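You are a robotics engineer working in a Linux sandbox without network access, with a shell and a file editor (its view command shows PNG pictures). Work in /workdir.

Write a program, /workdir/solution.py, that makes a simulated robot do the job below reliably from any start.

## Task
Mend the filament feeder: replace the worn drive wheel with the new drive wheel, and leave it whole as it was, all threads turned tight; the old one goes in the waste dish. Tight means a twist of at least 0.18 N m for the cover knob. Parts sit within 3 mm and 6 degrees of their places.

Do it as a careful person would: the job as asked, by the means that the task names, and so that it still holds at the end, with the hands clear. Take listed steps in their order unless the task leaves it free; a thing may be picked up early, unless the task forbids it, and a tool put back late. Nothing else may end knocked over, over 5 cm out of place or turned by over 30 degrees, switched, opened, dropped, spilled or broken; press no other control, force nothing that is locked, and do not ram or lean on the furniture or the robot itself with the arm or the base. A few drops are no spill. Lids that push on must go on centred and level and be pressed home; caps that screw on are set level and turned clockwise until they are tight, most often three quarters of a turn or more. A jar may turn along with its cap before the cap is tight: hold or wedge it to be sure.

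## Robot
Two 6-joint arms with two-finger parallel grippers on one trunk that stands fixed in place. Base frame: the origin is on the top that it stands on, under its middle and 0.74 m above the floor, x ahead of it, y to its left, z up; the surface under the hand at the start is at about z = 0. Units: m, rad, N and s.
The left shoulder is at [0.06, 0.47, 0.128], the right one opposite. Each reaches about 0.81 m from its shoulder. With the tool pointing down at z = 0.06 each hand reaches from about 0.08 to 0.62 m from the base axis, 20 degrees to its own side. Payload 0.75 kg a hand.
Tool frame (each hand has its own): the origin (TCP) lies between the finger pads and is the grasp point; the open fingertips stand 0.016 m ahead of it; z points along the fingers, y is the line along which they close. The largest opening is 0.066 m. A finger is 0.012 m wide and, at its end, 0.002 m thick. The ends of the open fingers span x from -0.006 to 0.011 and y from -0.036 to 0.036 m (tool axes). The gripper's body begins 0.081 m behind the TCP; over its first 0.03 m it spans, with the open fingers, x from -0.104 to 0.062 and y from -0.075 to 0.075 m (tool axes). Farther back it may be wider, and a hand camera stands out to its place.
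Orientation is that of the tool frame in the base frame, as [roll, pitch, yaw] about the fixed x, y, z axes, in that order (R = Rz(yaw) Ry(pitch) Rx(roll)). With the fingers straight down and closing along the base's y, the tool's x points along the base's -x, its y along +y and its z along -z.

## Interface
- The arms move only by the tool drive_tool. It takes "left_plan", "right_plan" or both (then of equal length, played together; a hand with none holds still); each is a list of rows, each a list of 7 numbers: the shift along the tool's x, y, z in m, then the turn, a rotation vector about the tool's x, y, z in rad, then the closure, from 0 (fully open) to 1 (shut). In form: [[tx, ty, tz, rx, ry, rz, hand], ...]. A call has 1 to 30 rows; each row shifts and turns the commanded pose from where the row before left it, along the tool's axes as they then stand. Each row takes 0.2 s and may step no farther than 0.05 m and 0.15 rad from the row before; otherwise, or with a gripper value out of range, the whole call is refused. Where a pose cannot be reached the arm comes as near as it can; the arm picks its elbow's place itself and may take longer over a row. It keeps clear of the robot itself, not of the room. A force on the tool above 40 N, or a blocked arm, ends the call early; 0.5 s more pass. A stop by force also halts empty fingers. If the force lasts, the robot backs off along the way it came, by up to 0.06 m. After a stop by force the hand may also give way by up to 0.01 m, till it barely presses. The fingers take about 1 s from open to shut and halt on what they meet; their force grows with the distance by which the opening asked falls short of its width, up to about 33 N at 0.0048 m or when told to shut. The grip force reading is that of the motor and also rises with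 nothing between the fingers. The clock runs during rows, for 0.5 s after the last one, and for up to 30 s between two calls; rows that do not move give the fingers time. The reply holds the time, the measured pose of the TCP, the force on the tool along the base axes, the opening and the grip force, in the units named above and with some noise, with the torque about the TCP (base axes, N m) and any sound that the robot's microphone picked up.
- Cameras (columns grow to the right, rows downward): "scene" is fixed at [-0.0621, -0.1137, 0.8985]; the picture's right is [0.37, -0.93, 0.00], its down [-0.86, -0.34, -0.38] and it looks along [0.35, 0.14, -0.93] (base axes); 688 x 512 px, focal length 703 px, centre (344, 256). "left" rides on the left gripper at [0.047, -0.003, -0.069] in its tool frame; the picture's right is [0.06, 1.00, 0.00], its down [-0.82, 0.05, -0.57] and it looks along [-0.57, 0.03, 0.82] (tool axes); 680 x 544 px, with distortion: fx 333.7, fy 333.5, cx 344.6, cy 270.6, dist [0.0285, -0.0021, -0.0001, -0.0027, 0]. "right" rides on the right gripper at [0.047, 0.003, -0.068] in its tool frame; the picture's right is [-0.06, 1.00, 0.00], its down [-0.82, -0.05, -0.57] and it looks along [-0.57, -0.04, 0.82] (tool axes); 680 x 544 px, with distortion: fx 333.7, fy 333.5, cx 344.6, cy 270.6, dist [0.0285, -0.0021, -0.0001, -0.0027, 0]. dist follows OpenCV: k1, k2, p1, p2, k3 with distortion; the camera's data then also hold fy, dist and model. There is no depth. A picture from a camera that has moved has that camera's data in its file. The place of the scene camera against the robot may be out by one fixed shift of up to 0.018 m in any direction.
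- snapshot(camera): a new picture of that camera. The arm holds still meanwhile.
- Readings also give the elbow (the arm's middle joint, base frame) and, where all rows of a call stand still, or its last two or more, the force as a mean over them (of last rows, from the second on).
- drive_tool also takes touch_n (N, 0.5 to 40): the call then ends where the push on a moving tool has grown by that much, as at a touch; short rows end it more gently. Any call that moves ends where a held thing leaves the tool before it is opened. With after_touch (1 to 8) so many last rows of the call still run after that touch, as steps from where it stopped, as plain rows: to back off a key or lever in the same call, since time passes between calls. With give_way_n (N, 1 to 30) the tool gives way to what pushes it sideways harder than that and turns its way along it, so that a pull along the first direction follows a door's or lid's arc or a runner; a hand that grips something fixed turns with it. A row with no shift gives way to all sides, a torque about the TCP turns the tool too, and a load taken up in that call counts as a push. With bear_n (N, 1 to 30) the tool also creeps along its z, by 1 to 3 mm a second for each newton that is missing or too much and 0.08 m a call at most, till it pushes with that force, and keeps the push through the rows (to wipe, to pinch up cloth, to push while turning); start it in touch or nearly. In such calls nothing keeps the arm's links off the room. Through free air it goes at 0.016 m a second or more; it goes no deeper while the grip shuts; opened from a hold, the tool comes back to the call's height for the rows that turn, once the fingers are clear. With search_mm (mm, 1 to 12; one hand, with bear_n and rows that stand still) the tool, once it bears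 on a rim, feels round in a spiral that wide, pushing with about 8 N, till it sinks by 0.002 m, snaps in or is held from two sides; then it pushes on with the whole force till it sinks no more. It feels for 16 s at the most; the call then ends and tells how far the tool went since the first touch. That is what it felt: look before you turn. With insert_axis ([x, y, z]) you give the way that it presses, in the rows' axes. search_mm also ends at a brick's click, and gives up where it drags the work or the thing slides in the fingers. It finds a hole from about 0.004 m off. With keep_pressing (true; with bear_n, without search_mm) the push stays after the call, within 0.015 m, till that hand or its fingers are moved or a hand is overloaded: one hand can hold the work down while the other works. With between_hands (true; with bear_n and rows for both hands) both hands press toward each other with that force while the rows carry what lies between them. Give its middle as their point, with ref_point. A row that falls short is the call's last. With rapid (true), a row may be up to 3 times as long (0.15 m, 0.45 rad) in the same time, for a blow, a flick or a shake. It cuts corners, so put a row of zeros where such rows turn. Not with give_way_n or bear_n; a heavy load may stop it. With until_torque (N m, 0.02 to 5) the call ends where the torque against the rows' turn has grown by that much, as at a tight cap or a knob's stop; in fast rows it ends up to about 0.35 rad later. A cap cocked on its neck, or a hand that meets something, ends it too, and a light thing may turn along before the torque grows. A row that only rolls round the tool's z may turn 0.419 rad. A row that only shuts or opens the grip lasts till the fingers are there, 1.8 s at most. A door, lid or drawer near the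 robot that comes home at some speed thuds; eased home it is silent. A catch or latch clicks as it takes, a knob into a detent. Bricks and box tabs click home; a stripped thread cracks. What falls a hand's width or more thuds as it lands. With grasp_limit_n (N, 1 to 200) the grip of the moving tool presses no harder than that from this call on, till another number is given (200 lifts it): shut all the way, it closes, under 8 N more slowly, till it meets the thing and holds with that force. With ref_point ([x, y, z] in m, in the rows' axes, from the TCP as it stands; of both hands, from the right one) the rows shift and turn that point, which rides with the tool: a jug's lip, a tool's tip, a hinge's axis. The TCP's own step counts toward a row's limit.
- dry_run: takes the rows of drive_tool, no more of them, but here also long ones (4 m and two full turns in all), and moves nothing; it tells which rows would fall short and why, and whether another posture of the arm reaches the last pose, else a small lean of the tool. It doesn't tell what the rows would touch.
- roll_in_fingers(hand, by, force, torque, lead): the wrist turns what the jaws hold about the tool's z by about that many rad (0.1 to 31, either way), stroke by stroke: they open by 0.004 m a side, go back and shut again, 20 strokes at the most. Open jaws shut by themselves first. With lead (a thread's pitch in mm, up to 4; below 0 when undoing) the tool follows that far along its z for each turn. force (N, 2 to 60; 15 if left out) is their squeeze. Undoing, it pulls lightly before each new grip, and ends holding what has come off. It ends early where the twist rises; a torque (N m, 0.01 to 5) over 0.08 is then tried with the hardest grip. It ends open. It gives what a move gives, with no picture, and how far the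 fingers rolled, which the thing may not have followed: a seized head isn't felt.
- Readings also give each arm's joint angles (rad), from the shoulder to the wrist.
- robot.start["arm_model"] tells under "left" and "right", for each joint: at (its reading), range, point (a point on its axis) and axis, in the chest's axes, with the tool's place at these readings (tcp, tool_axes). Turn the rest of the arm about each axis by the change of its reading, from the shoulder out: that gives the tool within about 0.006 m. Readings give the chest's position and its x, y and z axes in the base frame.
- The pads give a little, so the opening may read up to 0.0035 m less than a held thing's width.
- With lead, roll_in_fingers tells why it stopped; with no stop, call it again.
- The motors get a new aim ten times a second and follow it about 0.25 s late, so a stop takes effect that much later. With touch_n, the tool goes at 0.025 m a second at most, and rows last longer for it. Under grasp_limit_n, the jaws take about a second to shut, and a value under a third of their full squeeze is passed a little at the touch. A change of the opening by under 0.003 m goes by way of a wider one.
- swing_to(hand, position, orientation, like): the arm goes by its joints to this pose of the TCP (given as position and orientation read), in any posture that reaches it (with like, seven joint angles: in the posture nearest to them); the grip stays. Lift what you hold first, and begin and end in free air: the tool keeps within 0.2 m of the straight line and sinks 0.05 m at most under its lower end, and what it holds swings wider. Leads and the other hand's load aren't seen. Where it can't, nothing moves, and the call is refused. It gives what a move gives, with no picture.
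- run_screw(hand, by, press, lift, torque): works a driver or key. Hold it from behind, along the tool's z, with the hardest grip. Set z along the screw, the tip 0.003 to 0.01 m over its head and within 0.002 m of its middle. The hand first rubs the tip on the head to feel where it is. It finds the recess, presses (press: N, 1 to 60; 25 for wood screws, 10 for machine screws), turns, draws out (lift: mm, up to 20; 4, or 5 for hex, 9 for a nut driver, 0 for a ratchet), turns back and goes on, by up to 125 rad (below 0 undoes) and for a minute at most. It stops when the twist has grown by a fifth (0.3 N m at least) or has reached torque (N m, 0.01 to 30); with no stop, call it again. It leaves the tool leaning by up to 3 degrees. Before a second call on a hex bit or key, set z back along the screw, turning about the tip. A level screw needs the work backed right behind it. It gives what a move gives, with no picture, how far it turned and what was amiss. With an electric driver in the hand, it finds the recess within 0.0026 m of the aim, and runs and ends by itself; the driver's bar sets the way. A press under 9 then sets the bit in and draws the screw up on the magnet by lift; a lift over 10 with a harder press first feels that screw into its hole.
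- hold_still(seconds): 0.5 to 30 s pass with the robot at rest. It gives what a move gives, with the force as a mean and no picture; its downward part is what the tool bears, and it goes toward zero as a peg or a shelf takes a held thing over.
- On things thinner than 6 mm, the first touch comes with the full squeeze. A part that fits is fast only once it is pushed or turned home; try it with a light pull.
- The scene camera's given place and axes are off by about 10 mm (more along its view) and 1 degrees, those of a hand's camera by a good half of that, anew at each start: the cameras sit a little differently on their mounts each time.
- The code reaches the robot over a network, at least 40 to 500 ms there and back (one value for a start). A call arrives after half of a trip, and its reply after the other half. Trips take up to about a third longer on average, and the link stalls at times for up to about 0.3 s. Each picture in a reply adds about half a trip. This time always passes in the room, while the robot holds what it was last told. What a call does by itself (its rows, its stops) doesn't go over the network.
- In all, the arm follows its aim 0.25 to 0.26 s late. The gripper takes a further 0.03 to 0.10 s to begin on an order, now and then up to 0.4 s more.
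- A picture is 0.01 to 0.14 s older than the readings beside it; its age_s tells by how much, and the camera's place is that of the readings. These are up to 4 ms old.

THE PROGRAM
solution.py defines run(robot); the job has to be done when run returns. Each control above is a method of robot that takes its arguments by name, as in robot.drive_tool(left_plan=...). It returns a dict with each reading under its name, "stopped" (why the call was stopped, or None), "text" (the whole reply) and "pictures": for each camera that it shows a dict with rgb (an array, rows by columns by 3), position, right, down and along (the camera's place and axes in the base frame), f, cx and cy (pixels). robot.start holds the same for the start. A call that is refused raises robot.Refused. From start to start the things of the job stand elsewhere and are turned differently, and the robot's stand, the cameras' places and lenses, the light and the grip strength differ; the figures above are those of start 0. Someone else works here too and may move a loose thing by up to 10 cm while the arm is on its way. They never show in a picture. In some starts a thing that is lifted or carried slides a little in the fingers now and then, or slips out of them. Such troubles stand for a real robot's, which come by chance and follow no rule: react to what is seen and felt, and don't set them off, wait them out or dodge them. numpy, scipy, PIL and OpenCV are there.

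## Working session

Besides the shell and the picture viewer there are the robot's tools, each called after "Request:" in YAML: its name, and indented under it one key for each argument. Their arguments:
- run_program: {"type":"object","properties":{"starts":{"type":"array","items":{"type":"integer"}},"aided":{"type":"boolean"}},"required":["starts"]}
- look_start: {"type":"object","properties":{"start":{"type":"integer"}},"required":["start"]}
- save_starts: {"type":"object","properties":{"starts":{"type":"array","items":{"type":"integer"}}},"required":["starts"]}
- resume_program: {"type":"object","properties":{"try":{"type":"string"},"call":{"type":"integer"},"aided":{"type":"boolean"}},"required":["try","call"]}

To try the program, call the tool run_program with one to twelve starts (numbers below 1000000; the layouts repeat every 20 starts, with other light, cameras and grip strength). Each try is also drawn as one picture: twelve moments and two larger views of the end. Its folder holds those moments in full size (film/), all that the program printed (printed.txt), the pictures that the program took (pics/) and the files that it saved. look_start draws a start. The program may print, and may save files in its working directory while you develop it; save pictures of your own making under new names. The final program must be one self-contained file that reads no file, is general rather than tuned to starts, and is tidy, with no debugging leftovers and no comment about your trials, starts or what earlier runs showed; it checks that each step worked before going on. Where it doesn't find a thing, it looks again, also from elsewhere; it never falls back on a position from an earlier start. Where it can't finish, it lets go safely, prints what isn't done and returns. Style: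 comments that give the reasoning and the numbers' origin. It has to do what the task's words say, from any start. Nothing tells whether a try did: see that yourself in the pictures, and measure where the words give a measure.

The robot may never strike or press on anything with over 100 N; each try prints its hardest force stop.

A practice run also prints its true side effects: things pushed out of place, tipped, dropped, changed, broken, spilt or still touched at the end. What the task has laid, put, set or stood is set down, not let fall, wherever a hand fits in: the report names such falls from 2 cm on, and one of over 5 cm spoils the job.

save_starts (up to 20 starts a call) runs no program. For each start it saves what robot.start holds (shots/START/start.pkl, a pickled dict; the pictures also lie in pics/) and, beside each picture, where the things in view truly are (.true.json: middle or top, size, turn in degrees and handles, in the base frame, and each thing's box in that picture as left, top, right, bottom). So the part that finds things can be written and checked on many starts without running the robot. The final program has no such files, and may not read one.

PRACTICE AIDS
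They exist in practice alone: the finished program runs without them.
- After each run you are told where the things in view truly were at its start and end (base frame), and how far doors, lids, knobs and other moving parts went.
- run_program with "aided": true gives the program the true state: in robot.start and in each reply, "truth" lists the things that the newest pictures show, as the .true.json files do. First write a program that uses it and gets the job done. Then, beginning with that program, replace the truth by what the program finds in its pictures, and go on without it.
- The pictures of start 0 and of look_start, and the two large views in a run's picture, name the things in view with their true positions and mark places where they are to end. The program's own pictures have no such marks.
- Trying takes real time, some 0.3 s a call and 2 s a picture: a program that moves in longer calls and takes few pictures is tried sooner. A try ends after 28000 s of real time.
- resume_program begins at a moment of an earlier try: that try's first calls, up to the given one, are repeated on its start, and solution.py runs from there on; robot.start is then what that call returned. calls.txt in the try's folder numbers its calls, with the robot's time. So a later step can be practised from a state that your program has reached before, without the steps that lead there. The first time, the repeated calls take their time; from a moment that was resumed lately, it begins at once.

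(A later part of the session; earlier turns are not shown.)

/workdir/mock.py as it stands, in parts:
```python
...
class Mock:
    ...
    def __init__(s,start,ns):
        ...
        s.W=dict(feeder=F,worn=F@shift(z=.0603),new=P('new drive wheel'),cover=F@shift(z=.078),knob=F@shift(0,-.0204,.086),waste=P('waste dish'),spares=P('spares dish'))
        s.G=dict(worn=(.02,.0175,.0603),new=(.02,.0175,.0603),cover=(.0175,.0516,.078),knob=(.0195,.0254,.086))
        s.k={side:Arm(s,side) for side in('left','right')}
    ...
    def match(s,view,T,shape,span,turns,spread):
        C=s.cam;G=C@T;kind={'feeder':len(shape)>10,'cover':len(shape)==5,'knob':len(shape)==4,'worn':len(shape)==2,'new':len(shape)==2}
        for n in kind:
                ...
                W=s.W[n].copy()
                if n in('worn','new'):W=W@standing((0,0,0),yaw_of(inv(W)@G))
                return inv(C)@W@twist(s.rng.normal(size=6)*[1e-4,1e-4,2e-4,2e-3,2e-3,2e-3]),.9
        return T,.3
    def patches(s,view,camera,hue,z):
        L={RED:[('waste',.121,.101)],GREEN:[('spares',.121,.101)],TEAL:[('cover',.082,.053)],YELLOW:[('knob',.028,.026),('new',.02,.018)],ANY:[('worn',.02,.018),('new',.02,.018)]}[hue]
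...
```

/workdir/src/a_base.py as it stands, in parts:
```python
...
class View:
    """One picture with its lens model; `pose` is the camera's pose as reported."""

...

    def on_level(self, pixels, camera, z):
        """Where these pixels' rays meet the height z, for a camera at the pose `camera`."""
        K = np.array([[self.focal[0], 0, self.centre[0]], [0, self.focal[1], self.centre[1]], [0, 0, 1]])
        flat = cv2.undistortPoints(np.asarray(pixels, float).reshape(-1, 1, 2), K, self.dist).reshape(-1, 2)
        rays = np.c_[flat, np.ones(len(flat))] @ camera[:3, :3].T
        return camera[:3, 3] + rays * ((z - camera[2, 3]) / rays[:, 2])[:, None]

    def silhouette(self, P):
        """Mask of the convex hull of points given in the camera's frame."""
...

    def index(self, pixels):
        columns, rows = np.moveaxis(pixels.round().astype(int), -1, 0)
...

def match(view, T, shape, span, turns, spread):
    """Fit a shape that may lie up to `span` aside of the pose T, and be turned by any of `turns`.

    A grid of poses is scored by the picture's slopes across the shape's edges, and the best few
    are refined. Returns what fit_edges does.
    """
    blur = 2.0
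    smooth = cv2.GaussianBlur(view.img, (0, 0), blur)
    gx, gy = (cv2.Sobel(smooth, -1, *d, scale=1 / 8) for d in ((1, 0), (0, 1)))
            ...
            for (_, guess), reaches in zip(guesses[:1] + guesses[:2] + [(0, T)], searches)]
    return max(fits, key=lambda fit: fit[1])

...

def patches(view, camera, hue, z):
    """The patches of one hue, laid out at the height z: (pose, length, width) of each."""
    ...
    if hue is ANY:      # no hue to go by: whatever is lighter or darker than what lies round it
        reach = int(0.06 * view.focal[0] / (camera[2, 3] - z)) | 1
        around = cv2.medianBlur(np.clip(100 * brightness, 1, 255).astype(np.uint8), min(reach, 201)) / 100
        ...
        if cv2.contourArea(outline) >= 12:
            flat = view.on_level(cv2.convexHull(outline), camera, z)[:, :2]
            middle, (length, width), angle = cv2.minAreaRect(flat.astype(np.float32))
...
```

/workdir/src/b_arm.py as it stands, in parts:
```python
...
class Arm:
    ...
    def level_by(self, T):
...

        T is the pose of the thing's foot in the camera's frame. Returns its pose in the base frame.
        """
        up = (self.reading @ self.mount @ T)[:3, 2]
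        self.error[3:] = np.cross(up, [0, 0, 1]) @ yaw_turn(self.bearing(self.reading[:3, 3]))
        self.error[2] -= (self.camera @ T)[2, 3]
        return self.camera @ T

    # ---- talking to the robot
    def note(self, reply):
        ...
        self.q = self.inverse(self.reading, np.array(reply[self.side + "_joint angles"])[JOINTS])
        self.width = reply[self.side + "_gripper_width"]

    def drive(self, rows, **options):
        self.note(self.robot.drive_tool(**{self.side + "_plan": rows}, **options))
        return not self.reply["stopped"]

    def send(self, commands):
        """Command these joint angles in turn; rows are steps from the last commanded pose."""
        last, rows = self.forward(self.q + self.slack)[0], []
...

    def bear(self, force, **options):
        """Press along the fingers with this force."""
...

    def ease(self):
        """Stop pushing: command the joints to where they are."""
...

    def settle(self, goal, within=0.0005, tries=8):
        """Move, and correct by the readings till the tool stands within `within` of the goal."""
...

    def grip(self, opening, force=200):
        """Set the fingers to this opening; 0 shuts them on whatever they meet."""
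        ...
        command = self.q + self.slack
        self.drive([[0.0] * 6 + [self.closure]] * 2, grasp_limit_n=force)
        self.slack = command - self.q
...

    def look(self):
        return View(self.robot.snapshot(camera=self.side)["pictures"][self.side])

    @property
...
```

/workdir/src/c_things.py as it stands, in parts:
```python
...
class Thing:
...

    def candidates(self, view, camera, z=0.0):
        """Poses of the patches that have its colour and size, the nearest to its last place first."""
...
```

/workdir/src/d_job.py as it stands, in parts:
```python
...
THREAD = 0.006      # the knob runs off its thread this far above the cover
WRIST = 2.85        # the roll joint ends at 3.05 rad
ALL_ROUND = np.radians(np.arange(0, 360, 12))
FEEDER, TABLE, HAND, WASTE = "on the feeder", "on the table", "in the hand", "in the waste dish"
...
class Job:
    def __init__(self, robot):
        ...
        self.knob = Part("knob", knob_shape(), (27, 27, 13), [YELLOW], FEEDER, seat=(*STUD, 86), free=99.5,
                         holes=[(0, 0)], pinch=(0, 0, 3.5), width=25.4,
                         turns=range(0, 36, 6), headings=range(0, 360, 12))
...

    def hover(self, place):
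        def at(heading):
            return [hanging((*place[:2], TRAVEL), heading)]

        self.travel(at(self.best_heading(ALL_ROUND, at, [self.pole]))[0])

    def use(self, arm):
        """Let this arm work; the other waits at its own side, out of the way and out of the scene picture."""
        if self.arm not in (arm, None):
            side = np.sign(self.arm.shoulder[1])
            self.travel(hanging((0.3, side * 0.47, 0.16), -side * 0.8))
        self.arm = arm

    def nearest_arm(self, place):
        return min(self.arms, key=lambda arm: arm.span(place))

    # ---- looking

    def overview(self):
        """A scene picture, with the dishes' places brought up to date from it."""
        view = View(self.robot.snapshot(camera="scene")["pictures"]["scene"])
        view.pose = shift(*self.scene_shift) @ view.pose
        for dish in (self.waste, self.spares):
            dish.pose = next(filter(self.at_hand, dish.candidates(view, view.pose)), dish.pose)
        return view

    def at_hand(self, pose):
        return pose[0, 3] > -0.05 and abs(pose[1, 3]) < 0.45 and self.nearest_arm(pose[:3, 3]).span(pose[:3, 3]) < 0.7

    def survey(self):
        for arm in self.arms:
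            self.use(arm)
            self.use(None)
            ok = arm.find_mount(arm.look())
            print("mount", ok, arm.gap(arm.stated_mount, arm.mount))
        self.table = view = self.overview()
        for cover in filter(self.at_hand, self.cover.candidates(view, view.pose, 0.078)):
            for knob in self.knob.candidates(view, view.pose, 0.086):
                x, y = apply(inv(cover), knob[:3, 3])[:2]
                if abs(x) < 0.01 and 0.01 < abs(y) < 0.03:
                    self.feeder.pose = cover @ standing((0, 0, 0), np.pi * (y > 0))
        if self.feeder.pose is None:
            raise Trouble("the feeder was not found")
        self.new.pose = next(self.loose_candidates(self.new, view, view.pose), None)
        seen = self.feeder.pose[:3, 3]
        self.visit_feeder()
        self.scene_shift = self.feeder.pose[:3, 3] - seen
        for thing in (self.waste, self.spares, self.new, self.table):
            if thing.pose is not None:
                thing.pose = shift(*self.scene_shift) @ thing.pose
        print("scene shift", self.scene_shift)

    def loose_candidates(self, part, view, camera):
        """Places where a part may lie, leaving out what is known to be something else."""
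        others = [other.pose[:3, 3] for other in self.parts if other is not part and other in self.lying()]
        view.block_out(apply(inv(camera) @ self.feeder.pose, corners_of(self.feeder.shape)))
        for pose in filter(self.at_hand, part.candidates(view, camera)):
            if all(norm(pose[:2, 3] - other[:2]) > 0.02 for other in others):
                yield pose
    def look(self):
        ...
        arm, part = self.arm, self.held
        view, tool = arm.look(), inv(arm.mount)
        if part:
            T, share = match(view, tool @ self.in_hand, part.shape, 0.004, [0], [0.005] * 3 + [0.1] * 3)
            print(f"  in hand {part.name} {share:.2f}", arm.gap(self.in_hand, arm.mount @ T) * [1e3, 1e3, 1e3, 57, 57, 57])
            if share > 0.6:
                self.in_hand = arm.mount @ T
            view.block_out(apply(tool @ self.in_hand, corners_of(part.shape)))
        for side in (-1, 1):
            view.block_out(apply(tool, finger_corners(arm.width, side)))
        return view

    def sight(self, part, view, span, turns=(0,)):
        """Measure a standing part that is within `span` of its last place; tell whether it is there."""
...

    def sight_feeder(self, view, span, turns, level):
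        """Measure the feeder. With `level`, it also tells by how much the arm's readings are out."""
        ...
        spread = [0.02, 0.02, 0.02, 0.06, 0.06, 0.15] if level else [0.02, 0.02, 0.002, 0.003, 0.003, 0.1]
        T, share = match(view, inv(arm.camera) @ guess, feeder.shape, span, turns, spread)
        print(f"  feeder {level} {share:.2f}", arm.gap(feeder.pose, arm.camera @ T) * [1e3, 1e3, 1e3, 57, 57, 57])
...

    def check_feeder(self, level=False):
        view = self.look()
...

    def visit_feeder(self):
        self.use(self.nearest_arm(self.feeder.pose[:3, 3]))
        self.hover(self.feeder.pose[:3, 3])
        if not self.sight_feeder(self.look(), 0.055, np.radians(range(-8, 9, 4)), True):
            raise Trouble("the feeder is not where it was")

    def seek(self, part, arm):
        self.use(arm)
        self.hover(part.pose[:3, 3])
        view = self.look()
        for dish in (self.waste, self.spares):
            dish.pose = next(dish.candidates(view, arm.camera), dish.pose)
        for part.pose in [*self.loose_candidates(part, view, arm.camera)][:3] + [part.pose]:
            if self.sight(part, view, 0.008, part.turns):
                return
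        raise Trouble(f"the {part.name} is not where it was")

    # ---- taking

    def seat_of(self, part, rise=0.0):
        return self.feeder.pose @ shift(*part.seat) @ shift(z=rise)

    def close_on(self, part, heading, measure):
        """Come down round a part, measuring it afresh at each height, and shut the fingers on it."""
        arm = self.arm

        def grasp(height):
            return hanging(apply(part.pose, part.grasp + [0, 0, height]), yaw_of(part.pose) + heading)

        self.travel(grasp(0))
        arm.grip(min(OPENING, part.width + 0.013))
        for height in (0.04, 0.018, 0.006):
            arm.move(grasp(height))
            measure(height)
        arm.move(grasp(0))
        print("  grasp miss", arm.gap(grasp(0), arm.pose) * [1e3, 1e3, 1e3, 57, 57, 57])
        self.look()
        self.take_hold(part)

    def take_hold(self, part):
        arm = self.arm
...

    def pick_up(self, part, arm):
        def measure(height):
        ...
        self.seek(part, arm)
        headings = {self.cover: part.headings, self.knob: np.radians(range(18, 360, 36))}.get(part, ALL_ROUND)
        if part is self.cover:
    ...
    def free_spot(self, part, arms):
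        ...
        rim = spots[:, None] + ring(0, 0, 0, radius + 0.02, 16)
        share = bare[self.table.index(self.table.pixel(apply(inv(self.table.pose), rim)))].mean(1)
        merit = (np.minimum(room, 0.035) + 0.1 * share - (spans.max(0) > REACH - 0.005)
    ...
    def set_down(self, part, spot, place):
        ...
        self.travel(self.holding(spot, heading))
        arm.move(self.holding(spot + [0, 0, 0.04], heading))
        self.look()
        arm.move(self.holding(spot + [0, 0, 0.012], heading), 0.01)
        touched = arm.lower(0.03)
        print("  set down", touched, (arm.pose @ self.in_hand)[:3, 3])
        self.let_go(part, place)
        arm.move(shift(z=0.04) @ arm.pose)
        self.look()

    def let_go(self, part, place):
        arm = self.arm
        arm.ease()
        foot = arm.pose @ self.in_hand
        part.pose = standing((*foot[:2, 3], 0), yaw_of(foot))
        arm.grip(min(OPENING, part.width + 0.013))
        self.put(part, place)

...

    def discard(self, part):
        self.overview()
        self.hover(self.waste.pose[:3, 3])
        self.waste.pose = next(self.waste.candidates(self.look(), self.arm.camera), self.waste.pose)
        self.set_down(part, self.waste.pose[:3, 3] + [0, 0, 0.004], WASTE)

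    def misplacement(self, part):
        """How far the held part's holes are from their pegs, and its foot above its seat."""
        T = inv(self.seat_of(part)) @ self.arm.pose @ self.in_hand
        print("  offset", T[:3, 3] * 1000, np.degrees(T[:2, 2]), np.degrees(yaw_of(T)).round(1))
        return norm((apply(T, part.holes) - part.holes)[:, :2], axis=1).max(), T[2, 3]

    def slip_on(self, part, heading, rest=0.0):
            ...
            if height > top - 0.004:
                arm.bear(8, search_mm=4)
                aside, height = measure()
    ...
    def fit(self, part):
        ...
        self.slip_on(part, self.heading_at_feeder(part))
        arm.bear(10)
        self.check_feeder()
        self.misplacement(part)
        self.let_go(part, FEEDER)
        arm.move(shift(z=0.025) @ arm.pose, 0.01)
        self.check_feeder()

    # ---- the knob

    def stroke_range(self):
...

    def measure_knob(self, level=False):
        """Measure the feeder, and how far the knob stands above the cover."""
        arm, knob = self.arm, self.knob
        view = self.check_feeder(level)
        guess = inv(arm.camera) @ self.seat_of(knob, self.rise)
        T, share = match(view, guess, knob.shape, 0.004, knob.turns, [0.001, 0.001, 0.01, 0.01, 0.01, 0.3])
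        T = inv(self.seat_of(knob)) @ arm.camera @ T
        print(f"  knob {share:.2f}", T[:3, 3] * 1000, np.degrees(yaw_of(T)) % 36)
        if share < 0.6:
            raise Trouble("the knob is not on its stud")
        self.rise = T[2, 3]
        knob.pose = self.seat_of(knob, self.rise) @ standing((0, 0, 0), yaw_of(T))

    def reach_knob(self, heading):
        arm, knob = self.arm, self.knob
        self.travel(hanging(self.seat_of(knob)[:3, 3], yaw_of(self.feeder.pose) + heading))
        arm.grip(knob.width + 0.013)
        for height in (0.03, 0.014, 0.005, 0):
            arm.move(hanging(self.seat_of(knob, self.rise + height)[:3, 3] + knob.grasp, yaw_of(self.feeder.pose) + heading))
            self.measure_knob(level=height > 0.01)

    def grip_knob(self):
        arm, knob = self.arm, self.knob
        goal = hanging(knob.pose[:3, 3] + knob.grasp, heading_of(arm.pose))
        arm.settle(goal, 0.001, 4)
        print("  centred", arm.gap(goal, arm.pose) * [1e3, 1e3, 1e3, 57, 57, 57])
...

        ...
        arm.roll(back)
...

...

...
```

```bash
cd /workdir && grep -v "feeder False\|feeder True" runs/016_start0/printed.txt | cut -c1-330 | grep -B3 -A4 ">" | head -60; grep -B5 -A10 "left the tool" runs/015_start5/printed.txt | cut -c1-330; cat dv.py; ls runs/013_start0 runs/013_start0/film; cat runs/013_start0/calls.txt | head -20
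```

```text
[323] == True
[324]   in hand new wheel 0.95 [ 0.01  0.03 -0.04  0.17  0.11  0.04]
[324] == lowered [-2.93  0.06  0.26] tilt [0.18 0.43] feeder [203.17  56.21] 55.9 t 469.3
[325]    > the left tool went since the first touch: [0.0021, 0.0022, -0.017]
[325]    > stopped in row 5 (left hand): it sank and bears again, or is held from two sides; the commanded pose is now the measured one
[326]   in hand new wheel 0.91 [-0.44 -0.22 -0.2   0.75 -1.19 -0.03]
[326] == searched [  0.01  -0.26 -16.72] tilt [0.14 0.43] feeder [203.14  56.26] 55.7 t 478.7
[328]   in hand new wheel 0.97 [ 0.36  0.11  0.02 -0.45  0.98  0.04]
[328] == up [0.09 0.72 9.64] tilt [-0.31 -0.96] feeder [203.05  56.64] 55.9 t 481.8
[233] == fine [-0.4  -0.11  3.27] tilt [ 0.21 -0.13] feeder [177.41  -7.78] -43.9 t 309.2
[237] == False
[238]   in hand new wheel 0.92 [-0.27  0.03  0.01 -0.09 -1.04  0.11]
[238]   feeder False 0.84 [ 0.14  0.16  0.19 -0.02  0.02 -0.01]
[238] == lowered [ -0.08  -0.62 -11.92] tilt [ 0.19 -1.01] feeder [177.57  -7.59] -44.0 t 313.9
[239]    > stopped in row 4 (right hand): the held thing left the tool; the commanded pose is now the measured one
Traceback (most recent call last):
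  File "solution.py", line 1262, in run
    try: _run(_Spy(robot))
         ~~~~^^^^^^^^^^^^^
  File "solution.py", line 1199, in run
    Job(robot).mend()
--
  File "solution.py", line 486, in move
    self.send(commands)
    ~~~~~~~~~^^^^^^^^^^
  File "solution.py", line 464, in send
    raise Trouble(f"the {self.side} arm stopped: {self.reply['stopped']}")
<run_path>.Trouble: the right arm stopped: stopped in row 4 (right hand): the held thing left the tool; the commanded pose is now the measured one
import pickle,cv2,numpy as np,sys,glob
np.set_printoptions(precision=4, suppress=True, linewidth=170)
def load(run): return pickle.load(open(f'runs/{run}/log.pkl','rb'))
def looks(run):
    out=[]
    L=load(run);calls={e[1]:e for e in L if e[0]=='call'}
    for e in L:
        if e[0]=='look':
            d=dict(e[3]);p=d.get('pic') or calls[e[1]][4]['pictures'][e[2]]
            d['pic']=dict(p,rgb=cv2.imdecode(p['rgb'],1));d['n']=e[1];d['side']=e[2];d['truth']={o['name']:o for o in calls[e[1]][4].get('truth',[])};out.append(d)
    return out
def sheet(ims,cols,name='my/a.png'):
    ims=list(ims)
    while len(ims)%cols: ims.append(np.zeros_like(ims[0]))
    cv2.imwrite(name,np.vstack([np.hstack(ims[i:i+cols]) for i in range(0,len(ims),cols)]))
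def show(run,ns=None,box=(140,0,540,400),k=1.0,cols=4):
    ims=[]
    for d in looks(run):
        if (ns is None or d['n'] in ns) and d['side']!='scene':
            im=d['pic']['rgb'][box[1]:box[3],box[0]:box[2],::-1];im=cv2.resize(im,None,fx=k,fy=k,interpolation=cv2.INTER_CUBIC if k>1 else cv2.INTER_AREA)
            cv2.putText(im,str(d['n']),(4,18),0,.6,(0,0,255),2);ims.append(im)
    sheet(ims,cols)
runs/013_start0:
calls.txt
film
film.png
log.pkl
pics
printed.txt
solution.py
states.pkl

runs/013_start0/film:
00_0s.png
01_32s.png
02_55s.png
03_90s.png
04_130s.png
05_182s.png
06_219s.png
07_290s.png
08_400s.png
09_522s.png
10_581s.png
11_654s.png
1 2.7 s drive_tool
2 3.0 s snapshot
3 6.8 s drive_tool
4 7.1 s snapshot
5 7.9 s snapshot
6 11.8 s drive_tool
7 12.1 s snapshot
8 14.9 s drive_tool
9 18.8 s drive_tool
10 20.6 s drive_tool
11 21.8 s drive_tool
12 22.1 s snapshot
13 24.1 s drive_tool
14 24.4 s snapshot
15 26.5 s drive_tool
16 26.8 s snapshot
17 28.8 s drive_tool
18 29.1 s snapshot
19 31.1 s drive_tool
20 32.3 s drive_tool
```

```bash
cd /workdir && mkdir -p old/src_2 && cp src/* old/src_2/ && cat > /tmp/e1.py <<'EOF'
import sys;sys.path.insert(0,'/workdir')
from ed import Ed
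e=Ed('b_arm.py')
e.sub('''        self.width = reply[self.side + "_gripper_width"]
''','''        self.width = reply[self.side + "_gripper_width"]
        self.twist = reply[self.side + "_torque"][2]
''')
e.sub('''        self.note(self.robot.drive_tool(**{self.side + "_plan": rows}, **options))
''','''        try:
            self.note(self.robot.drive_tool(**{self.side + "_plan": rows}, **options))
        except self.robot.Refused as refusal:
            raise Trouble(f"a move was refused: {refusal}") from refusal
''')
e.cut('    def bear(self','    def ease(','''    def feel_for_peg(self):
        """Press lightly, and circle till the held part sinks onto its peg."""
        self.drive([[0.0] * 6 + [self.closure]] * 6, bear_n=8, search_mm=4)
        self.slack = np.zeros(6)

''')
e.cut('    def settle(self','    def grip(','''    def settle(self, goal):
        """Correct the pose by the readings, as far as the joints' stiction allows."""
        for _ in range(3):
            gap = self.gap(self.pose, goal)
            if norm(gap[:2]) < 0.0012 and abs(gap[2]) < 0.0025 and norm(gap[3:]) < 0.04:
                return
            self.move(goal)

''')
e.sub('def grip(self, opening, force=200):','def grip(self, opening):').sub(', grasp_limit_n=force)',')')
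e.save()

e=Ed('d_job.py')
e.sub('''WRIST = 2.85        # the roll joint ends at 3.05 rad
''','''TWIST = 0.33        # N m: the 0.18 asked for, plus the wrist's friction and the reading's scatter
LOBE = np.pi / 5    # the knob has ten lobes
WRIST = 2.7         # the roll joint ends at 3.05 rad; this leaves room to square up to a lobe
SPARE = 0.013       # by how much the fingers open wider than a part
''')
e.sub('pinch=(0, 0, 3.5), width=25.4','pinch=(0, 0, 5.5), width=25.4')
e.sub('part.width + 0.013','part.width + SPARE',0).sub('arm.grip(min(OPENING, part.width + SPARE))','arm.grip(part.width + SPARE)',0)
e.cut('    def hover(self','    def nearest_arm','''    def hover(self, place):
        """Go to above a place, or as near to it as the arm reaches."""
        def at(heading):
            return [hanging((*place[:2], TRAVEL), heading)]

        place = self.arm.shoulder + (place - self.arm.shoulder) * min(1, REACH / self.arm.span(place))
        self.travel(at(self.best_heading(ALL_ROUND, at, [self.pole]))[0])

    def park(self):
        """Take the arm to its own side, out of the other's way and out of the scene picture."""
        side = np.sign(self.arm.shoulder[1])
        self.travel(hanging((0.3, side * 0.47, 0.16), -side * 0.8))

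    def use(self, arm):
        if self.arm not in (arm, None):
            self.park()
        self.arm = arm

''')
e.cut('    def overview(self','    def loose_candidates','''    def overview(self):
        """A scene picture, with the dishes' places brought up to date from it."""
        view = View(self.robot.snapshot(camera="scene")["pictures"]["scene"])
        view.pose = shift(*self.scene_shift) @ view.pose
        self.sight_dishes(view)
        return view

    def sight_dishes(self, view):
        for dish in (self.waste, self.spares):
            dish.pose = next(filter(self.at_hand, dish.candidates(view)), dish.pose)

    def at_hand(self, pose):
        return pose[0, 3] > -0.05 and abs(pose[1, 3]) < 0.45 and self.nearest_arm(pose[:3, 3]).span(pose[:3, 3]) < 0.7

    def lookouts(self, near):
        """Pictures of the whole table: the scene camera's, then the hands' from all over, nearest first."""
        self.park()
        yield self.overview()
        spots = [np.array([x, y, 0]) for x in (0.17, 0.33) for y in (-0.27, -0.09, 0.09, 0.27)]
        for spot in sorted(spots, key=lambda spot: norm(spot - near)):
            if not self.held:
                self.use(self.nearest_arm(spot))
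            self.hover(spot)
            view = self.look()
            self.sight_dishes(view)
            yield view

    def survey(self):
        for arm in self.arms:
            self.use(arm)
            self.park()
            ok = arm.find_mount(arm.look())
            print("mount", ok, arm.gap(arm.stated_mount, arm.mount))
        self.table = self.overview()
        self.feeder.pose = self.closed_feeder(self.table)
        if self.feeder.pose is None:
            self.seek_feeder()
        seen = self.feeder.pose[:3, 3]
        self.use(self.nearest_arm(seen))
        self.seek_feeder()
        # The scene camera is out by a fixed shift of a few centimetres at the most.
        if norm(self.feeder.pose[:3, 3] - seen) < 0.05:
            self.scene_shift = self.feeder.pose[:3, 3] - seen
        self.table.pose = shift(*self.scene_shift) @ self.table.pose
        self.sight_dishes(self.table)
        self.new.pose = next(self.loose_candidates(self.new, self.table), None)
        print("scene shift", self.scene_shift)

    def closed_feeder(self, view):
        """The feeder's pose by the colours of its cover and knob, or None."""
        for cover in filter(self.at_hand, self.cover.candidates(view, 0.078)):
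            for knob in self.knob.candidates(view, 0.086):
                x, y = apply(inv(cover), knob[:3, 3])[:2]
                if abs(x) < 0.01 and 0.01 < abs(y) < 0.03:
                    return cover @ standing((0, 0, 0), np.pi * (y > 0))
        return None

''')
e.cut('    def loose_candidates','    def look(self','''    def loose_candidates(self, part, view):
        """Places where a part may lie, leaving out what is known to be something else."""
        others = [other.pose[:3, 3] for other in self.parts if other is not part and other in self.lying()]
        view.block_out(apply(inv(view.pose) @ self.feeder.pose, corners_of(self.feeder.shape)))
        for pose in filter(self.at_hand, part.candidates(view)):
            if all(norm(pose[:2, 3] - other[:2]) > 0.02 for other in others):
                yield pose

    def holds(self):
        return self.held is not None and self.arm.width > self.held.width - 0.004

''')
e.sub('''        view, tool = arm.look(), inv(arm.mount)
        if part:
''','''        view, tool = arm.look(), inv(arm.mount)
        if part:
            if not self.holds():
                raise Trouble(f"the {part.name} has left the fingers")
''')
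e.cut('    def sight(self','    def sight_feeder','''    def sight(self, thing, view, span, turns=(0,)):
        """Measure a standing thing that is within `span` of its last place; tell whether it is there."""
        T, share = match(view, thing.pose, thing.shape, span, turns, [0.02, 0.02, 0.006, 0.02, 0.02, 0.2])
        print(f"  sight {thing.name} {share:.2f}", self.arm.gap(thing.pose, T) * [1e3, 1e3, 1e3, 57, 57, 57])
        if share > 0.62:
            thing.pose = upright(T, thing.size[2])
        return share > 0.62

''')
e.cut('        T, share = match(view, inv(arm.camera) @ guess','    def check_feeder','''        T, share = match(view, guess, feeder.shape, span, turns, spread)
        print(f"  feeder {level} {share:.2f}", arm.gap(feeder.pose, T) * [1e3, 1e3, 1e3, 57, 57, 57])
        if share < 0.65:
            return False
        if level:
            T = inv(view.pose) @ T
            arm.level_by(T)
            view.pose = arm.camera
            T = view.pose @ T
        feeder.pose = upright(T, 0.085)
        return True

''')
e.sub('''            T, share = match(view, tool @ self.in_hand, part.shape, 0.004, [0], [0.005] * 3 + [0.1] * 3)
            print(f"  in hand {part.name} {share:.2f}", arm.gap(self.in_hand, arm.mount @ T) * [1e3, 1e3, 1e3, 57, 57, 57])
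            if share > 0.6:
                self.in_hand = arm.mount @ T
            view.block_out(apply(tool @ self.in_hand, corners_of(part.shape)))
        for side in (-1, 1):
            view.block_out(apply(tool, finger_corners(arm.width, side)))
''','''            T, share = match(view, arm.pose @ self.in_hand, part.shape, 0.004, [0], [0.005] * 3 + [0.1] * 3)
            print(f"  in hand {part.name} {share:.2f}", arm.gap(self.in_hand, inv(arm.pose) @ T) * [1e3, 1e3, 1e3, 57, 57, 57])
            if share > 0.6:
                self.in_hand = inv(arm.pose) @ T
            view.block_out(apply(arm.pose @ self.in_hand, corners_of(part.shape)))
        for side in (-1, 1):
            view.block_out(apply(arm.pose, finger_corners(arm.width, side)))
''').sub('view, tool = arm.look(), inv(arm.mount)','view = arm.look()')
e.sub('view.block_out(apply(inv(view.pose) @ self.feeder.pose, corners_of(self.feeder.shape)))','view.block_out(apply(self.feeder.pose, corners_of(self.feeder.shape)))')
e.cut('    def visit_feeder','    # ---- taking','''    def visit_feeder(self):
        self.hover(self.feeder.pose[:3, 3])
        return self.sight_feeder(self.look(), 0.055, np.radians(range(-8, 9, 4)), self.held is not self.cover)

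    def seek_feeder(self):
        feeder = self.feeder
        if feeder.pose is not None and self.visit_feeder():
            return
        for view in self.lookouts((0.25, 0, 0) if feeder.pose is None else feeder.pose[:3, 3]):
            pose = self.closed_feeder(view)
            if pose is None and feeder.pose is not None:
                T, share = match(view, feeder.pose, feeder.shape, 0.12, np.radians(range(-30, 31, 6)),
                                 [0.02, 0.02, 0.002, 0.003, 0.003, 0.1])
                pose = upright(T, 0) if share > 0.5 else None
            if pose is not None:
                feeder.pose = pose
                if self.visit_feeder():
                    return
        raise Trouble("the feeder was not found")

    def visit(self, part):
        """Look for a loose part from above its last place; tell whether it was found."""
        self.hover(part.pose[:3, 3])
        view, last = self.look(), part.pose
        self.sight_dishes(view)
        for part.pose in [*self.loose_candidates(part, view)][:3] + [last]:
            if self.sight(part, view, 0.008, part.turns):
                return True
        return False

    def seek(self, part):
        if part.pose is not None and self.visit(part):
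            return
        for view in self.lookouts((self.feeder if part.pose is None else part).pose[:3, 3]):
            for part.pose in [*self.loose_candidates(part, view)][:2]:
                self.use(self.nearest_arm(part.pose[:3, 3]))
                if self.visit(part):
                    return
        raise Trouble(f"the {part.name} was not found")

    def seated(self, part, view):
        """Measure a part that should be on its seat; tell whether it is."""
        seat = self.seat_of(part, self.rise * (part is self.knob))
        turns = part.turns if part is self.knob else [0]
        T, share = match(view, seat, part.shape, 0.004, turns, [0.002, 0.002, 0.01, 0.03, 0.03, 0.3])
        T = inv(self.seat_of(part)) @ T
        print(f"  seated {part.name} {share:.2f}", T[:3, 3] * 1000, np.degrees(T[:2, 2]), np.degrees(yaw_of(T)).round(1))
        highest = 0.002 + THREAD * (part is self.knob)
        if share < 0.6 or norm(T[:2, 3]) > 0.003 or T[2, 3] > highest or norm(T[:2, 2]) > 0.07:
            return False
        part.pose = self.seat_of(part, T[2, 3]) @ standing((0, 0, 0), yaw_of(T))
        return True

''')
e.cut('    def pick_up(self','        headings = {self.cover','''    def pick_up(self, part, goal):
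        def measure(height):
            if not self.sight(part, self.look(), 0.025 if height > 0.02 else 0.006):
                raise Trouble(f"the {part.name} is not where it was")

        if part.pose is not None:
            self.use(self.carrier(part.pose[:3, 3], goal))
        self.seek(part)
        if self.arm.span(part.pose[:3, 3]) > REACH and self.arm is not self.nearest_arm(part.pose[:3, 3]):
            return      # it has turned up on the other arm's side
''')
e.sub('self.table.pixel(apply(inv(self.table.pose), rim))','self.table.pixel(apply(inv(self.table.pose), rim))')
e.cut('        arm.move(self.holding(spot + [0, 0, 0.04], heading))','    def let_go','''        arm.move(self.holding(spot + [0, 0, 0.04], heading))
        view = self.look()
        if place == WASTE:
            self.sight(self.waste, view, 0.01)
        arm.move(self.holding(spot + [0, 0, 0.012], heading), 0.01)
        touched = arm.lower(0.03)
        print("  set down", touched, (arm.pose @ self.in_hand)[:3, 3])
        if not touched:
            raise Trouble(f"there was nothing under the {part.name}")
        self.let_go(part, TABLE)
        arm.move(shift(z=0.04) @ arm.pose)
        if not self.sight(part, self.look(), 0.01):
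            raise Trouble(f"the {part.name} is not where it was set down")
        self.put(part, place)

''')
e.sub('''        arm.ease()
        foot = arm.pose @ self.in_hand
''','''        arm.ease()
        if not self.holds():
            raise Trouble(f"the {part.name} has left the fingers")
        foot = arm.pose @ self.in_hand
''')
e.cut('    def discard','    def misplacement','''    def discard(self, part):
        self.overview()
        if self.waste.pose is None:
            any(self.waste.pose is not None for _ in self.lookouts(self.feeder.pose[:3, 3]))
        if self.waste.pose is None:
            raise Trouble("the waste dish was not found")
        self.hover(self.waste.pose[:3, 3])
        self.sight_dishes(self.look())
        self.set_down(part, self.waste.pose[:3, 3] + [0, 0, 0.004], WASTE)

''')
e.sub('arm.bear(8, search_mm=4)','arm.feel_for_peg()')
e.cut('        arm.bear(10)\n        self.check_feeder()','    # ---- the knob','''        self.let_go(part, FEEDER)
        arm.move(shift(z=0.025) @ arm.pose, 0.01)
        if not self.seated(part, self.check_feeder()):
            raise Trouble(f"the {part.name} is not on its seat")

''')
e.cut('    def measure_knob','    # ---- the order of work','''    def measure_knob(self, level=False):
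        """Measure the feeder, and how far the knob stands above the cover."""
        if not self.seated(self.knob, self.check_feeder(level)):
            raise Trouble("the knob is not on its stud")
        self.rise = self.knob.pose[2, 3] - self.seat_of(self.knob)[2, 3]

    def over_knob(self, heading, height=0.0):
        place = self.seat_of(self.knob, self.rise + height)[:3, 3] + self.knob.grasp
        return hanging(place, yaw_of(self.feeder.pose) + heading)

    def reach_knob(self, heading):
        self.travel(self.over_knob(heading))
        self.arm.grip(self.knob.width + SPARE)
        for height in (0.03, 0.014, 0.005, 0):
            self.arm.move(self.over_knob(heading, height))
            self.measure_knob(level=height > 0.01)

    def grip_knob(self):
        """Shut the fingers with each pad flat on a lobe, so that the grip itself turns nothing."""
        arm, knob = self.arm, self.knob
        askew = (heading_of(arm.pose) - yaw_of(knob.pose)) % LOBE - LOBE / 2
        goal = hanging(knob.pose[:3, 3] + knob.grasp, heading_of(arm.pose) - askew)
        arm.settle(goal)
        print("  centred", arm.gap(goal, arm.pose) * [1e3, 1e3, 1e3, 57, 57, 57])
        if abs(arm.grip(0) - knob.width) > 0.003:
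            raise Trouble("the fingers missed the knob")

    def regrip_knob(self, heading):
        """Open, turn the wrist back to this heading, and tell how far the knob has risen since the last look."""
        arm, before = self.arm, self.rise
        arm.grip(self.knob.width + SPARE)
        if lobes := round((arm.wrist_at(self.over_knob(heading)) - arm.wrist_at(arm.pose)) / LOBE):
            arm.roll(lobes * LOBE)
        self.measure_knob()
        return self.rise - before

    def unscrew(self):
        """Undo the knob in half turns till it rises no more, and lift it off."""
        heading, rises = self.stroke_range(), []
        self.reach_knob(heading)
        while len(rises) < 2 or self.rise < 0.004 or sum(rises[-2:]) > 0.0004:
            if len(rises) > 24:
                raise Trouble("the knob does not come off its thread")
            self.grip_knob()
            self.arm.roll(-np.pi)
            rises.append(self.regrip_knob(heading))
        self.grip_knob()
        self.take_hold(self.knob)
        self.pull_off(self.knob)

    def start_knob(self):
        heading = self.stroke_range() + np.pi
        self.rise = self.slip_on(self.knob, heading, THREAD)
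        self.arm.roll(np.pi, until_torque=0.15)
        self.let_go(self.knob, FEEDER)
        self.regrip_knob(heading)
        self.screw(heading)

    def screw(self, heading):
        """Run the knob down in half turns, slowly near the cover. If it doesn't run, it comes off for a new start."""
        rises = []
        while len(rises) < 4 or sum(rises[-4:]) < -0.0006:
            self.grip_knob()
            free = self.arm.roll(np.pi, 0.4 if self.rise > 0.0009 else 0.11, until_torque=0.1)
            rises.append(self.regrip_knob(heading))
            if not free and self.rise < 0.001:
                return self.tighten(heading)
        self.unscrew()

    def tighten(self, heading):
        """Twist the knob till, in a fresh grip, it stands the full twist and hardly turns."""
        arm, knob = self.arm, self.knob
        for _ in range(8):
            before = inv(self.feeder.pose) @ knob.pose
            self.grip_knob()
            # Aiming 8 mm lower presses with some 12 N, which keeps the feeder from turning along.
            arm.move(shift(z=-0.008) @ arm.pose, touching=True)
            print("  pressed", arm.reply[arm.side + "_force"], arm.twist, arm.width)
            q = arm.q[5]
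            reached = not arm.roll(0.3, 0.025, until_torque=TWIST) or arm.twist > TWIST
            print("  final", reached, np.degrees(arm.q[5] - q).round(1), arm.twist, arm.reply[arm.side + "_force"])
            arm.ease()
            self.regrip_knob(heading)
            turned = (yaw_of(before) - yaw_of(inv(self.feeder.pose) @ knob.pose) + 0.15) % LOBE - 0.15
            print("  turned", np.degrees(turned).round(1))
            if reached and turned < 0.06:
                self.tight = True
                return
        raise Trouble("the knob does not get tight")

''')
e.cut('    def advance(self',None,'''    def advance(self, part):
        """Take a part one step farther."""
        goal = (self.waste if part is self.worn and self.waste.pose is not None else self.feeder).pose[:3, 3]
        going_on = part is self.new or self.new.place == FEEDER
        if part.place == TABLE:
            self.pick_up(part, goal)
        elif part.place == FEEDER and part is self.knob:
            self.use(self.nearest_arm(goal))
            if going_on:
                heading = self.stroke_range() + np.pi
                self.reach_knob(heading)
                self.screw(heading)
            else:
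                self.unscrew()
        elif part.place == FEEDER:
            self.take_off(part, self.carrier(self.feeder.pose[:3, 3], goal))
        elif self.arm.span(goal) > REACH and self.arm is not self.nearest_arm(goal):
            self.put_aside(part, self.arms)     # the other arm takes it on from there
        elif part is self.worn:
            self.discard(part)
        elif not going_on:
            self.put_aside(part, [self.arm])
        elif part is self.knob:
            self.start_knob()
        else:
            self.fit(part)

    def recover(self, part):
        """Get clear after a step with this part has failed, and find out how things stand."""
        arm = self.arm
        if self.held and not self.holds():
            foot = arm.pose @ self.in_hand
            part.pose = standing((*foot[:2, 3], 0), yaw_of(foot))
            self.put(part, TABLE)
            self.rise = THREAD
        if not self.held:
            arm.ease()
            arm.grip(arm.width + SPARE if arm.width > 0.005 else OPENING)
        if part.place == TABLE and part.pose is not None and self.feeder.gap_to(part.pose[:3, 3]) == 0:
            self.hover(self.feeder.pose[:3, 3])
            if self.seated(part, self.look()):
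                self.put(part, FEEDER)
        if part.place != TABLE:
            self.seek_feeder()

    def mend(self):
        self.survey()
        troubles = 0
        while (part := self.due()) and troubles < 6:
            try:
                self.advance(part)
            except Trouble as trouble:
                print("TROUBLE", trouble)
                troubles += 1
                self.recover(part)
        self.park()


def run(robot):
    Job(robot).mend()
''')
e.save()

# views carry their own pose; match works in the base frame
e=Ed('b_arm.py')
e.sub('''        return View(self.robot.snapshot(camera=self.side)["pictures"][self.side])
''','''        view = View(self.robot.snapshot(camera=self.side)["pictures"][self.side])
        view.pose = self.camera
        return view
''')
e.sub('''        T is the pose of the thing's foot in the camera's frame. Returns its pose in the base frame.
''','''        T is the pose of the thing's foot in the camera's frame.
''').sub('''        self.error[2] -= (self.camera @ T)[2, 3]
        return self.camera @ T
''','''        self.error[2] -= (self.camera @ T)[2, 3]
''')
e.save()
e=Ed('a_base.py')
e.sub('''`pose` is the camera's pose as reported''','''`pose` is the camera's pose in the base frame''')
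e.sub('''    def on_level(self, pixels, camera, z):
        """Where these pixels' rays meet the height z, for a camera at the pose `camera`."""''','''    def on_level(self, pixels, z):
        """Where these pixels' rays meet the height z."""''')
e.sub('''        rays = np.c_[flat, np.ones(len(flat))] @ camera[:3, :3].T
        return camera[:3, 3] + rays * ((z - camera[2, 3]) / rays[:, 2])[:, None]
''','''        rays = np.c_[flat, np.ones(len(flat))] @ self.pose[:3, :3].T
        return self.pose[:3, 3] + rays * ((z - self.pose[2, 3]) / rays[:, 2])[:, None]
''')
e.cut('    def silhouette(self','    def index(','''    def block_out(self, points):
        """Mask the convex hull of these points, with a margin."""
        hull = cv2.convexHull(self.pixel(apply(inv(self.pose), points)).round().astype(np.int32))
        silhouette = cv2.fillConvexPoly(np.zeros_like(self.clear), hull, 1)
        self.clear[cv2.dilate(silhouette, np.ones((9, 9))) > 0] = 0

''')
e.sub('def match(view, T, shape','def match(view, pose, shape').sub('aside of the pose T, and be turned','aside of this pose, and be turned')
e.sub('are refined. Returns what fit_edges does.','are refined. Returns the pose and the share of the edges that were found in place.')
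e.sub('    blur = 2.0\n','    T, blur = inv(view.pose) @ pose, 2.0\n')
e.sub('    return max(fits, key=lambda fit: fit[1])','    T, share = max(fits, key=lambda fit: fit[1])\n    return view.pose @ T, share')
e.sub('def patches(view, camera, hue, z):','def patches(view, hue, z):').sub('(camera[2, 3] - z)) | 1','(view.pose[2, 3] - z)) | 1').sub('view.on_level(cv2.convexHull(outline), camera, z)','view.on_level(cv2.convexHull(outline), z)')
e.save()
e=Ed('c_things.py')
e.sub('def candidates(self, view, camera, z=0.0)','def candidates(self, view, z=0.0)').sub('patches(view, camera, hue,','patches(view, hue,')
e.save()
EOF
python3 /tmp/e1.py && python3 - <<'EOF'
s=open('/workdir/mock.py').read()
s=s.replace("C=s.cam;G=C@T;kind={","C=s.cam;T0=T;T=inv(view.pose)@T;G=C@T;kind={'waste':len(shape)==1,")
s=s.replace("return inv(C)@W@twist","return view.pose@inv(C)@W@twist").replace("return T,.3","return T0,.3")
s=s.replace("def patches(s,view,camera,hue,z):","def patches(s,view,hue,z):\n        camera=view.pose")
s=s.replace("'knob':len(shape)==4,","'knob':len(shape)==4,").replace("knob=(.0195,","knob=(.0215,")
s=s.replace("if n in('worn','new'):W=","if n=='waste' and (inv(W)@G)[0,0]<0:W=W@standing((0,0,0),np.pi)\n                if n in('worn','new'):W=")
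open('/workdir/mock.py','w').write(s)
EOF
cd /workdir && ./build.sh && time python3 tm.py 0 5 8 10
```

```text
0 calls 426 time 582 turns 6.0 {'new': [-0.0, -1.0, 60.0], 'cover': [-1.0, -0.0, 78.0], 'knob': [0.0, -20.0, 86.0]} worn [ 0. -1.  4.] pole 0.005 []
5 calls 379 time 529 turns 6.0 {'new': [0.0, -0.0, 60.0], 'cover': [-1.0, 1.0, 78.0], 'knob': [-0.0, -20.0, 86.0]} worn [0. 2. 4.] pole 0.012 []
8 calls 390 time 541 turns 6.0 {'new': [0.0, -0.0, 60.0], 'cover': [1.0, -0.0, 78.0], 'knob': [0.0, -20.0, 86.0]} worn [-0.  0.  4.] pole -0.014 []
10 calls 405 time 558 turns 6.0 {'new': [1.0, 0.0, 60.0], 'cover': [1.0, 1.0, 78.0], 'knob': [0.0, -20.0, 86.0]} worn [ 1. -1.  4.] pole -0.011 []
real	0m22.222s
user	0m21.227s
sys	0m0.959s
```

```bash
cd /workdir && python3 - <<'EOF'
s=open('tm.py').read()
s+='''    if '-p' in sys.argv:
        c=[(J.clearance([t[2]],[J.pole]),t) for t in m.trace]
        last=None
        for v,t in c:
            if v<0.015 and t[0]!=last: last=t[0];print('   call',t[0],t[1],'%.3f'%min(a for a,b in c if b[0]==t[0]),t[2][:3,3],np.degrees(ns['heading_of'](t[2])).round())
'''
open('tm.py','w').write(s)
EOF
python3 tm.py 0 8 10 -p | cut -c1-150; python3 tm.py 8 -v | grep -n "spot"
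```

```text
0 calls 426 time 582 turns 6.0 {'new': [-0.0, -1.0, 60.0], 'cover': [-1.0, -0.0, 78.0], 'knob': [0.0, -20.0, 86.0]} worn [ 0. -1.  4.] pole 0.005 []
   call 217 right 0.005 [ 0.0429 -0.0946  0.1497] 24.0
8 calls 390 time 541 turns 6.0 {'new': [0.0, -0.0, 60.0], 'cover': [1.0, -0.0, 78.0], 'knob': [0.0, -20.0, 86.0]} worn [-0.  0.  4.] pole -0.014 []
   call 12 left 0.012 [ 0.1288 -0.012   0.1515] -126.0
   call 13 left 0.013 [ 0.1288 -0.0121  0.1502] -126.0
   call 14 left 0.012 [ 0.1288 -0.0117  0.1375] -126.0
   call 16 left 0.012 [ 0.1283 -0.0119  0.1225] -126.0
   call 18 left 0.012 [ 0.1283 -0.0122  0.113 ] -126.0
   call 20 left 0.012 [ 0.1282 -0.0118  0.1077] -126.0
   call 22 left -0.014 [ 0.1281 -0.0119  0.1073] -132.0
   call 23 left -0.014 [ 0.1281 -0.0119  0.1074] -144.0
   call 24 left 0.003 [ 0.1282 -0.012   0.1075] -54.0
   call 25 left 0.005 [ 0.1282 -0.0119  0.1073] 36.0
   call 26 left 0.004 [ 0.1282 -0.012   0.1073] 15.0
   call 29 left 0.006 [ 0.1282 -0.012   0.1073] -63.0
   call 31 left 0.006 [ 0.1281 -0.0119  0.1072] 49.0
   call 34 left 0.006 [ 0.1282 -0.012   0.1072] -63.0
   call 36 left 0.006 [ 0.1281 -0.0119  0.1072] 49.0
   call 39 left 0.006 [ 0.1282 -0.012   0.1072] -63.0
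   call 41 left 0.006 [ 0.1281 -0.0119  0.107 ] 49.0
   call 45 left 0.005 [ 0.1286 -0.0119  0.1097] -65.0
   call 47 left 0.006 [ 0.1287 -0.0118  0.1097] 48.0
   call 50 left 0.005 [ 0.1288 -0.0119  0.1097] -65.0
   call 52 left 0.006 [ 0.1287 -0.0118  0.1097] 48.0
   call 55 left 0.005 [ 0.1288 -0.0119  0.1098] -65.0
   call 57 left 0.006 [ 0.1288 -0.0118  0.1098] 48.0
   call 60 left 0.005 [ 0.1288 -0.0119  0.1098] -65.0
   call 62 left 0.006 [ 0.1288 -0.0118  0.1098] 48.0
   call 65 left 0.005 [ 0.1288 -0.0119  0.1098] -65.0
   call 67 left 0.006 [ 0.1288 -0.0118  0.1098] 48.0
   call 70 left 0.005 [ 0.1288 -0.0119  0.1098] -65.0
   call 72 left 0.006 [ 0.1288 -0.0118  0.1098] 48.0
   call 75 left 0.005 [ 0.1288 -0.0119  0.1098] -65.0
   call 77 left 0.006 [ 0.1288 -0.0118  0.1098] 48.0
   call 81 left 0.003 [ 0.1281 -0.0122  0.1135] -67.0
   call 83 left 0.004 [ 0.1281 -0.0121  0.1138] 46.0
   call 86 left 0.003 [ 0.1281 -0.0122  0.1138] -67.0
   call 88 left 0.003 [ 0.128  -0.0121  0.1139] 46.0
   call 91 left 0.003 [ 0.1281 -0.0122  0.1139] -67.0
   call 93 left 0.003 [ 0.128  -0.0121  0.1139] 46.0
   call 300 left 0.012 [ 0.1283 -0.0123  0.1521] 54.0
   call 301 left 0.012 [ 0.1283 -0.0123  0.1515] 54.0
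   call 303 left 0.012 [ 0.1279 -0.0121  0.1443] 54.0
   call 305 left 0.011 [ 0.1284 -0.012   0.1304] 54.0
   call 307 left 0.012 [ 0.1281 -0.0118  0.1277] 54.0
   call 309 left 0.012 [ 0.1281 -0.0118  0.1244] 54.0
   call 310 left 0.012 [ 0.1281 -0.012   0.1217] 54.0
   call 311 left 0.012 [ 0.1281 -0.0117  0.1189] 54.0
   call 312 left 0.012 [ 0.1281 -0.0121  0.1154] 54.0
   call 313 left 0.013 [ 0.1281 -0.012   0.1127] 54.0
   call 314 left 0.012 [ 0.1281 -0.0117  0.1127] 54.0
   call 315 left 0.012 [ 0.1281 -0.0121  0.1127] 54.0
   call 316 left 0.011 [ 0.128  -0.0115  0.1127] 54.0
   call 318 left 0.005 [ 0.1281 -0.0118  0.1087] 31.0
   call 319 left 0.011 [ 0.1281 -0.0119  0.1087] -126.0
   call 320 left 0.011 [ 0.1281 -0.0119  0.1087] -126.0
   call 321 left 0.011 [ 0.1281 -0.0119  0.1087] -126.0
   call 322 left 0.005 [ 0.1282 -0.0119  0.1087] -59.0
   call 324 left 0.012 [ 0.1284 -0.0119  0.1127] 54.0
   call 325 left 0.012 [ 0.1284 -0.012   0.1128] 54.0
   call 326 left 0.006 [ 0.1285 -0.0119  0.1128] 31.0
   call 327 left 0.012 [ 0.1284 -0.012   0.1123] -126.0
   call 328 left 0.006 [ 0.1285 -0.0119  0.1123] -59.0
   call 330 left 0.012 [ 0.1285 -0.0118  0.1123] 54.0
   call 331 left 0.006 [ 0.1285 -0.0118  0.1123] 31.0
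   call 332 left 0.012 [ 0.1285 -0.0119  0.1122] -126.0
   call 333 left 0.006 [ 0.1286 -0.0119  0.1118] -59.0
   call 335 left 0.012 [ 0.1285 -0.0118  0.1118] 54.0
   call 336 left 0.006 [ 0.1285 -0.0118  0.1118] 31.0
   call 337 left 0.013 [ 0.1285 -0.0119  0.1118] -126.0
   call 338 left 0.006 [ 0.1286 -0.0119  0.1118] -59.0
   call 340 left 0.012 [ 0.1285 -0.0118  0.1118] 54.0
   call 341 left 0.006 [ 0.1285 -0.0118  0.1118] 31.0
   call 342 left 0.013 [ 0.1285 -0.012   0.1119] -126.0
   call 343 left 0.006 [ 0.1286 -0.0119  0.1119] -59.0
   call 345 left 0.012 [ 0.1285 -0.0118  0.1119] 54.0
   call 346 left 0.006 [ 0.1285 -0.0118  0.1119] 31.0
   call 347 left 0.013 [ 0.1285 -0.012   0.1119] -126.0
   call 348 left 0.006 [ 0.1286 -0.0119  0.1119] -59.0
   call 350 left 0.012 [ 0.1285 -0.0118  0.1119] 54.0
   call 351 left 0.006 [ 0.1286 -0.0118  0.1119] 31.0
   call 352 left 0.013 [ 0.1285 -0.012   0.1119] -126.0
   call 353 left 0.006 [ 0.1286 -0.0119  0.1119] -59.0
   call 355 left 0.012 [ 0.1285 -0.0118  0.1119] 54.0
   call 356 left 0.006 [ 0.1286 -0.0118  0.1119] 31.0
   call 357 left 0.013 [ 0.1285 -0.012   0.1119] -126.0
   call 358 left 0.006 [ 0.1286 -0.0119  0.1119] -59.0
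   call 362 left 0.004 [ 0.1286 -0.0121  0.1096] 34.0
   call 364 left 0.004 [ 0.1286 -0.0122  0.1096] -56.0
   call 367 left 0.004 [ 0.1286 -0.0121  0.1096] 34.0
   call 369 left 0.004 [ 0.1286 -0.0122  0.1096] -56.0
   call 372 left 0.003 [ 0.1286 -0.0121  0.1096] 51.0
   call 374 left 0.004 [ 0.1286 -0.0122  0.1096] -56.0
   call 377 left 0.003 [ 0.1286 -0.0121  0.1096] 50.0
   call 379 left 0.004 [ 0.1286 -0.0122  0.1096] -56.0
   call 383 left 0.014 [ 0.1286 -0.0122  0.1011] 55.0
   call 384 left 0.014 [ 0.1286 -0.0122  0.1011] 55.0
   call 385 left 0.014 [ 0.1286 -0.0122  0.1011] 55.0
   call 387 left 0.014 [ 0.1286 -0.0123  0.1255] 55.0
10 calls 405 time 558 turns 6.0 {'new': [1.0, 0.0, 60.0], 'cover': [1.0, 1.0, 78.0], 'knob': [0.0, -20.0, 86.0]} worn [ 1. -1.  4.] pole -0.011 []
   call 184 right -0.011 [ 0.1034 -0.0923  0.1503] 12.0
   call 186 right -0.003 [ 0.0402 -0.0885  0.15  ] 12.0
66:  spot [0.26 0.17 0.  ] room 0.03488116103184333 bare 1.0
84:  spot [0.28 0.06 0.  ] room 0.037228145629684364 bare 1.0
```

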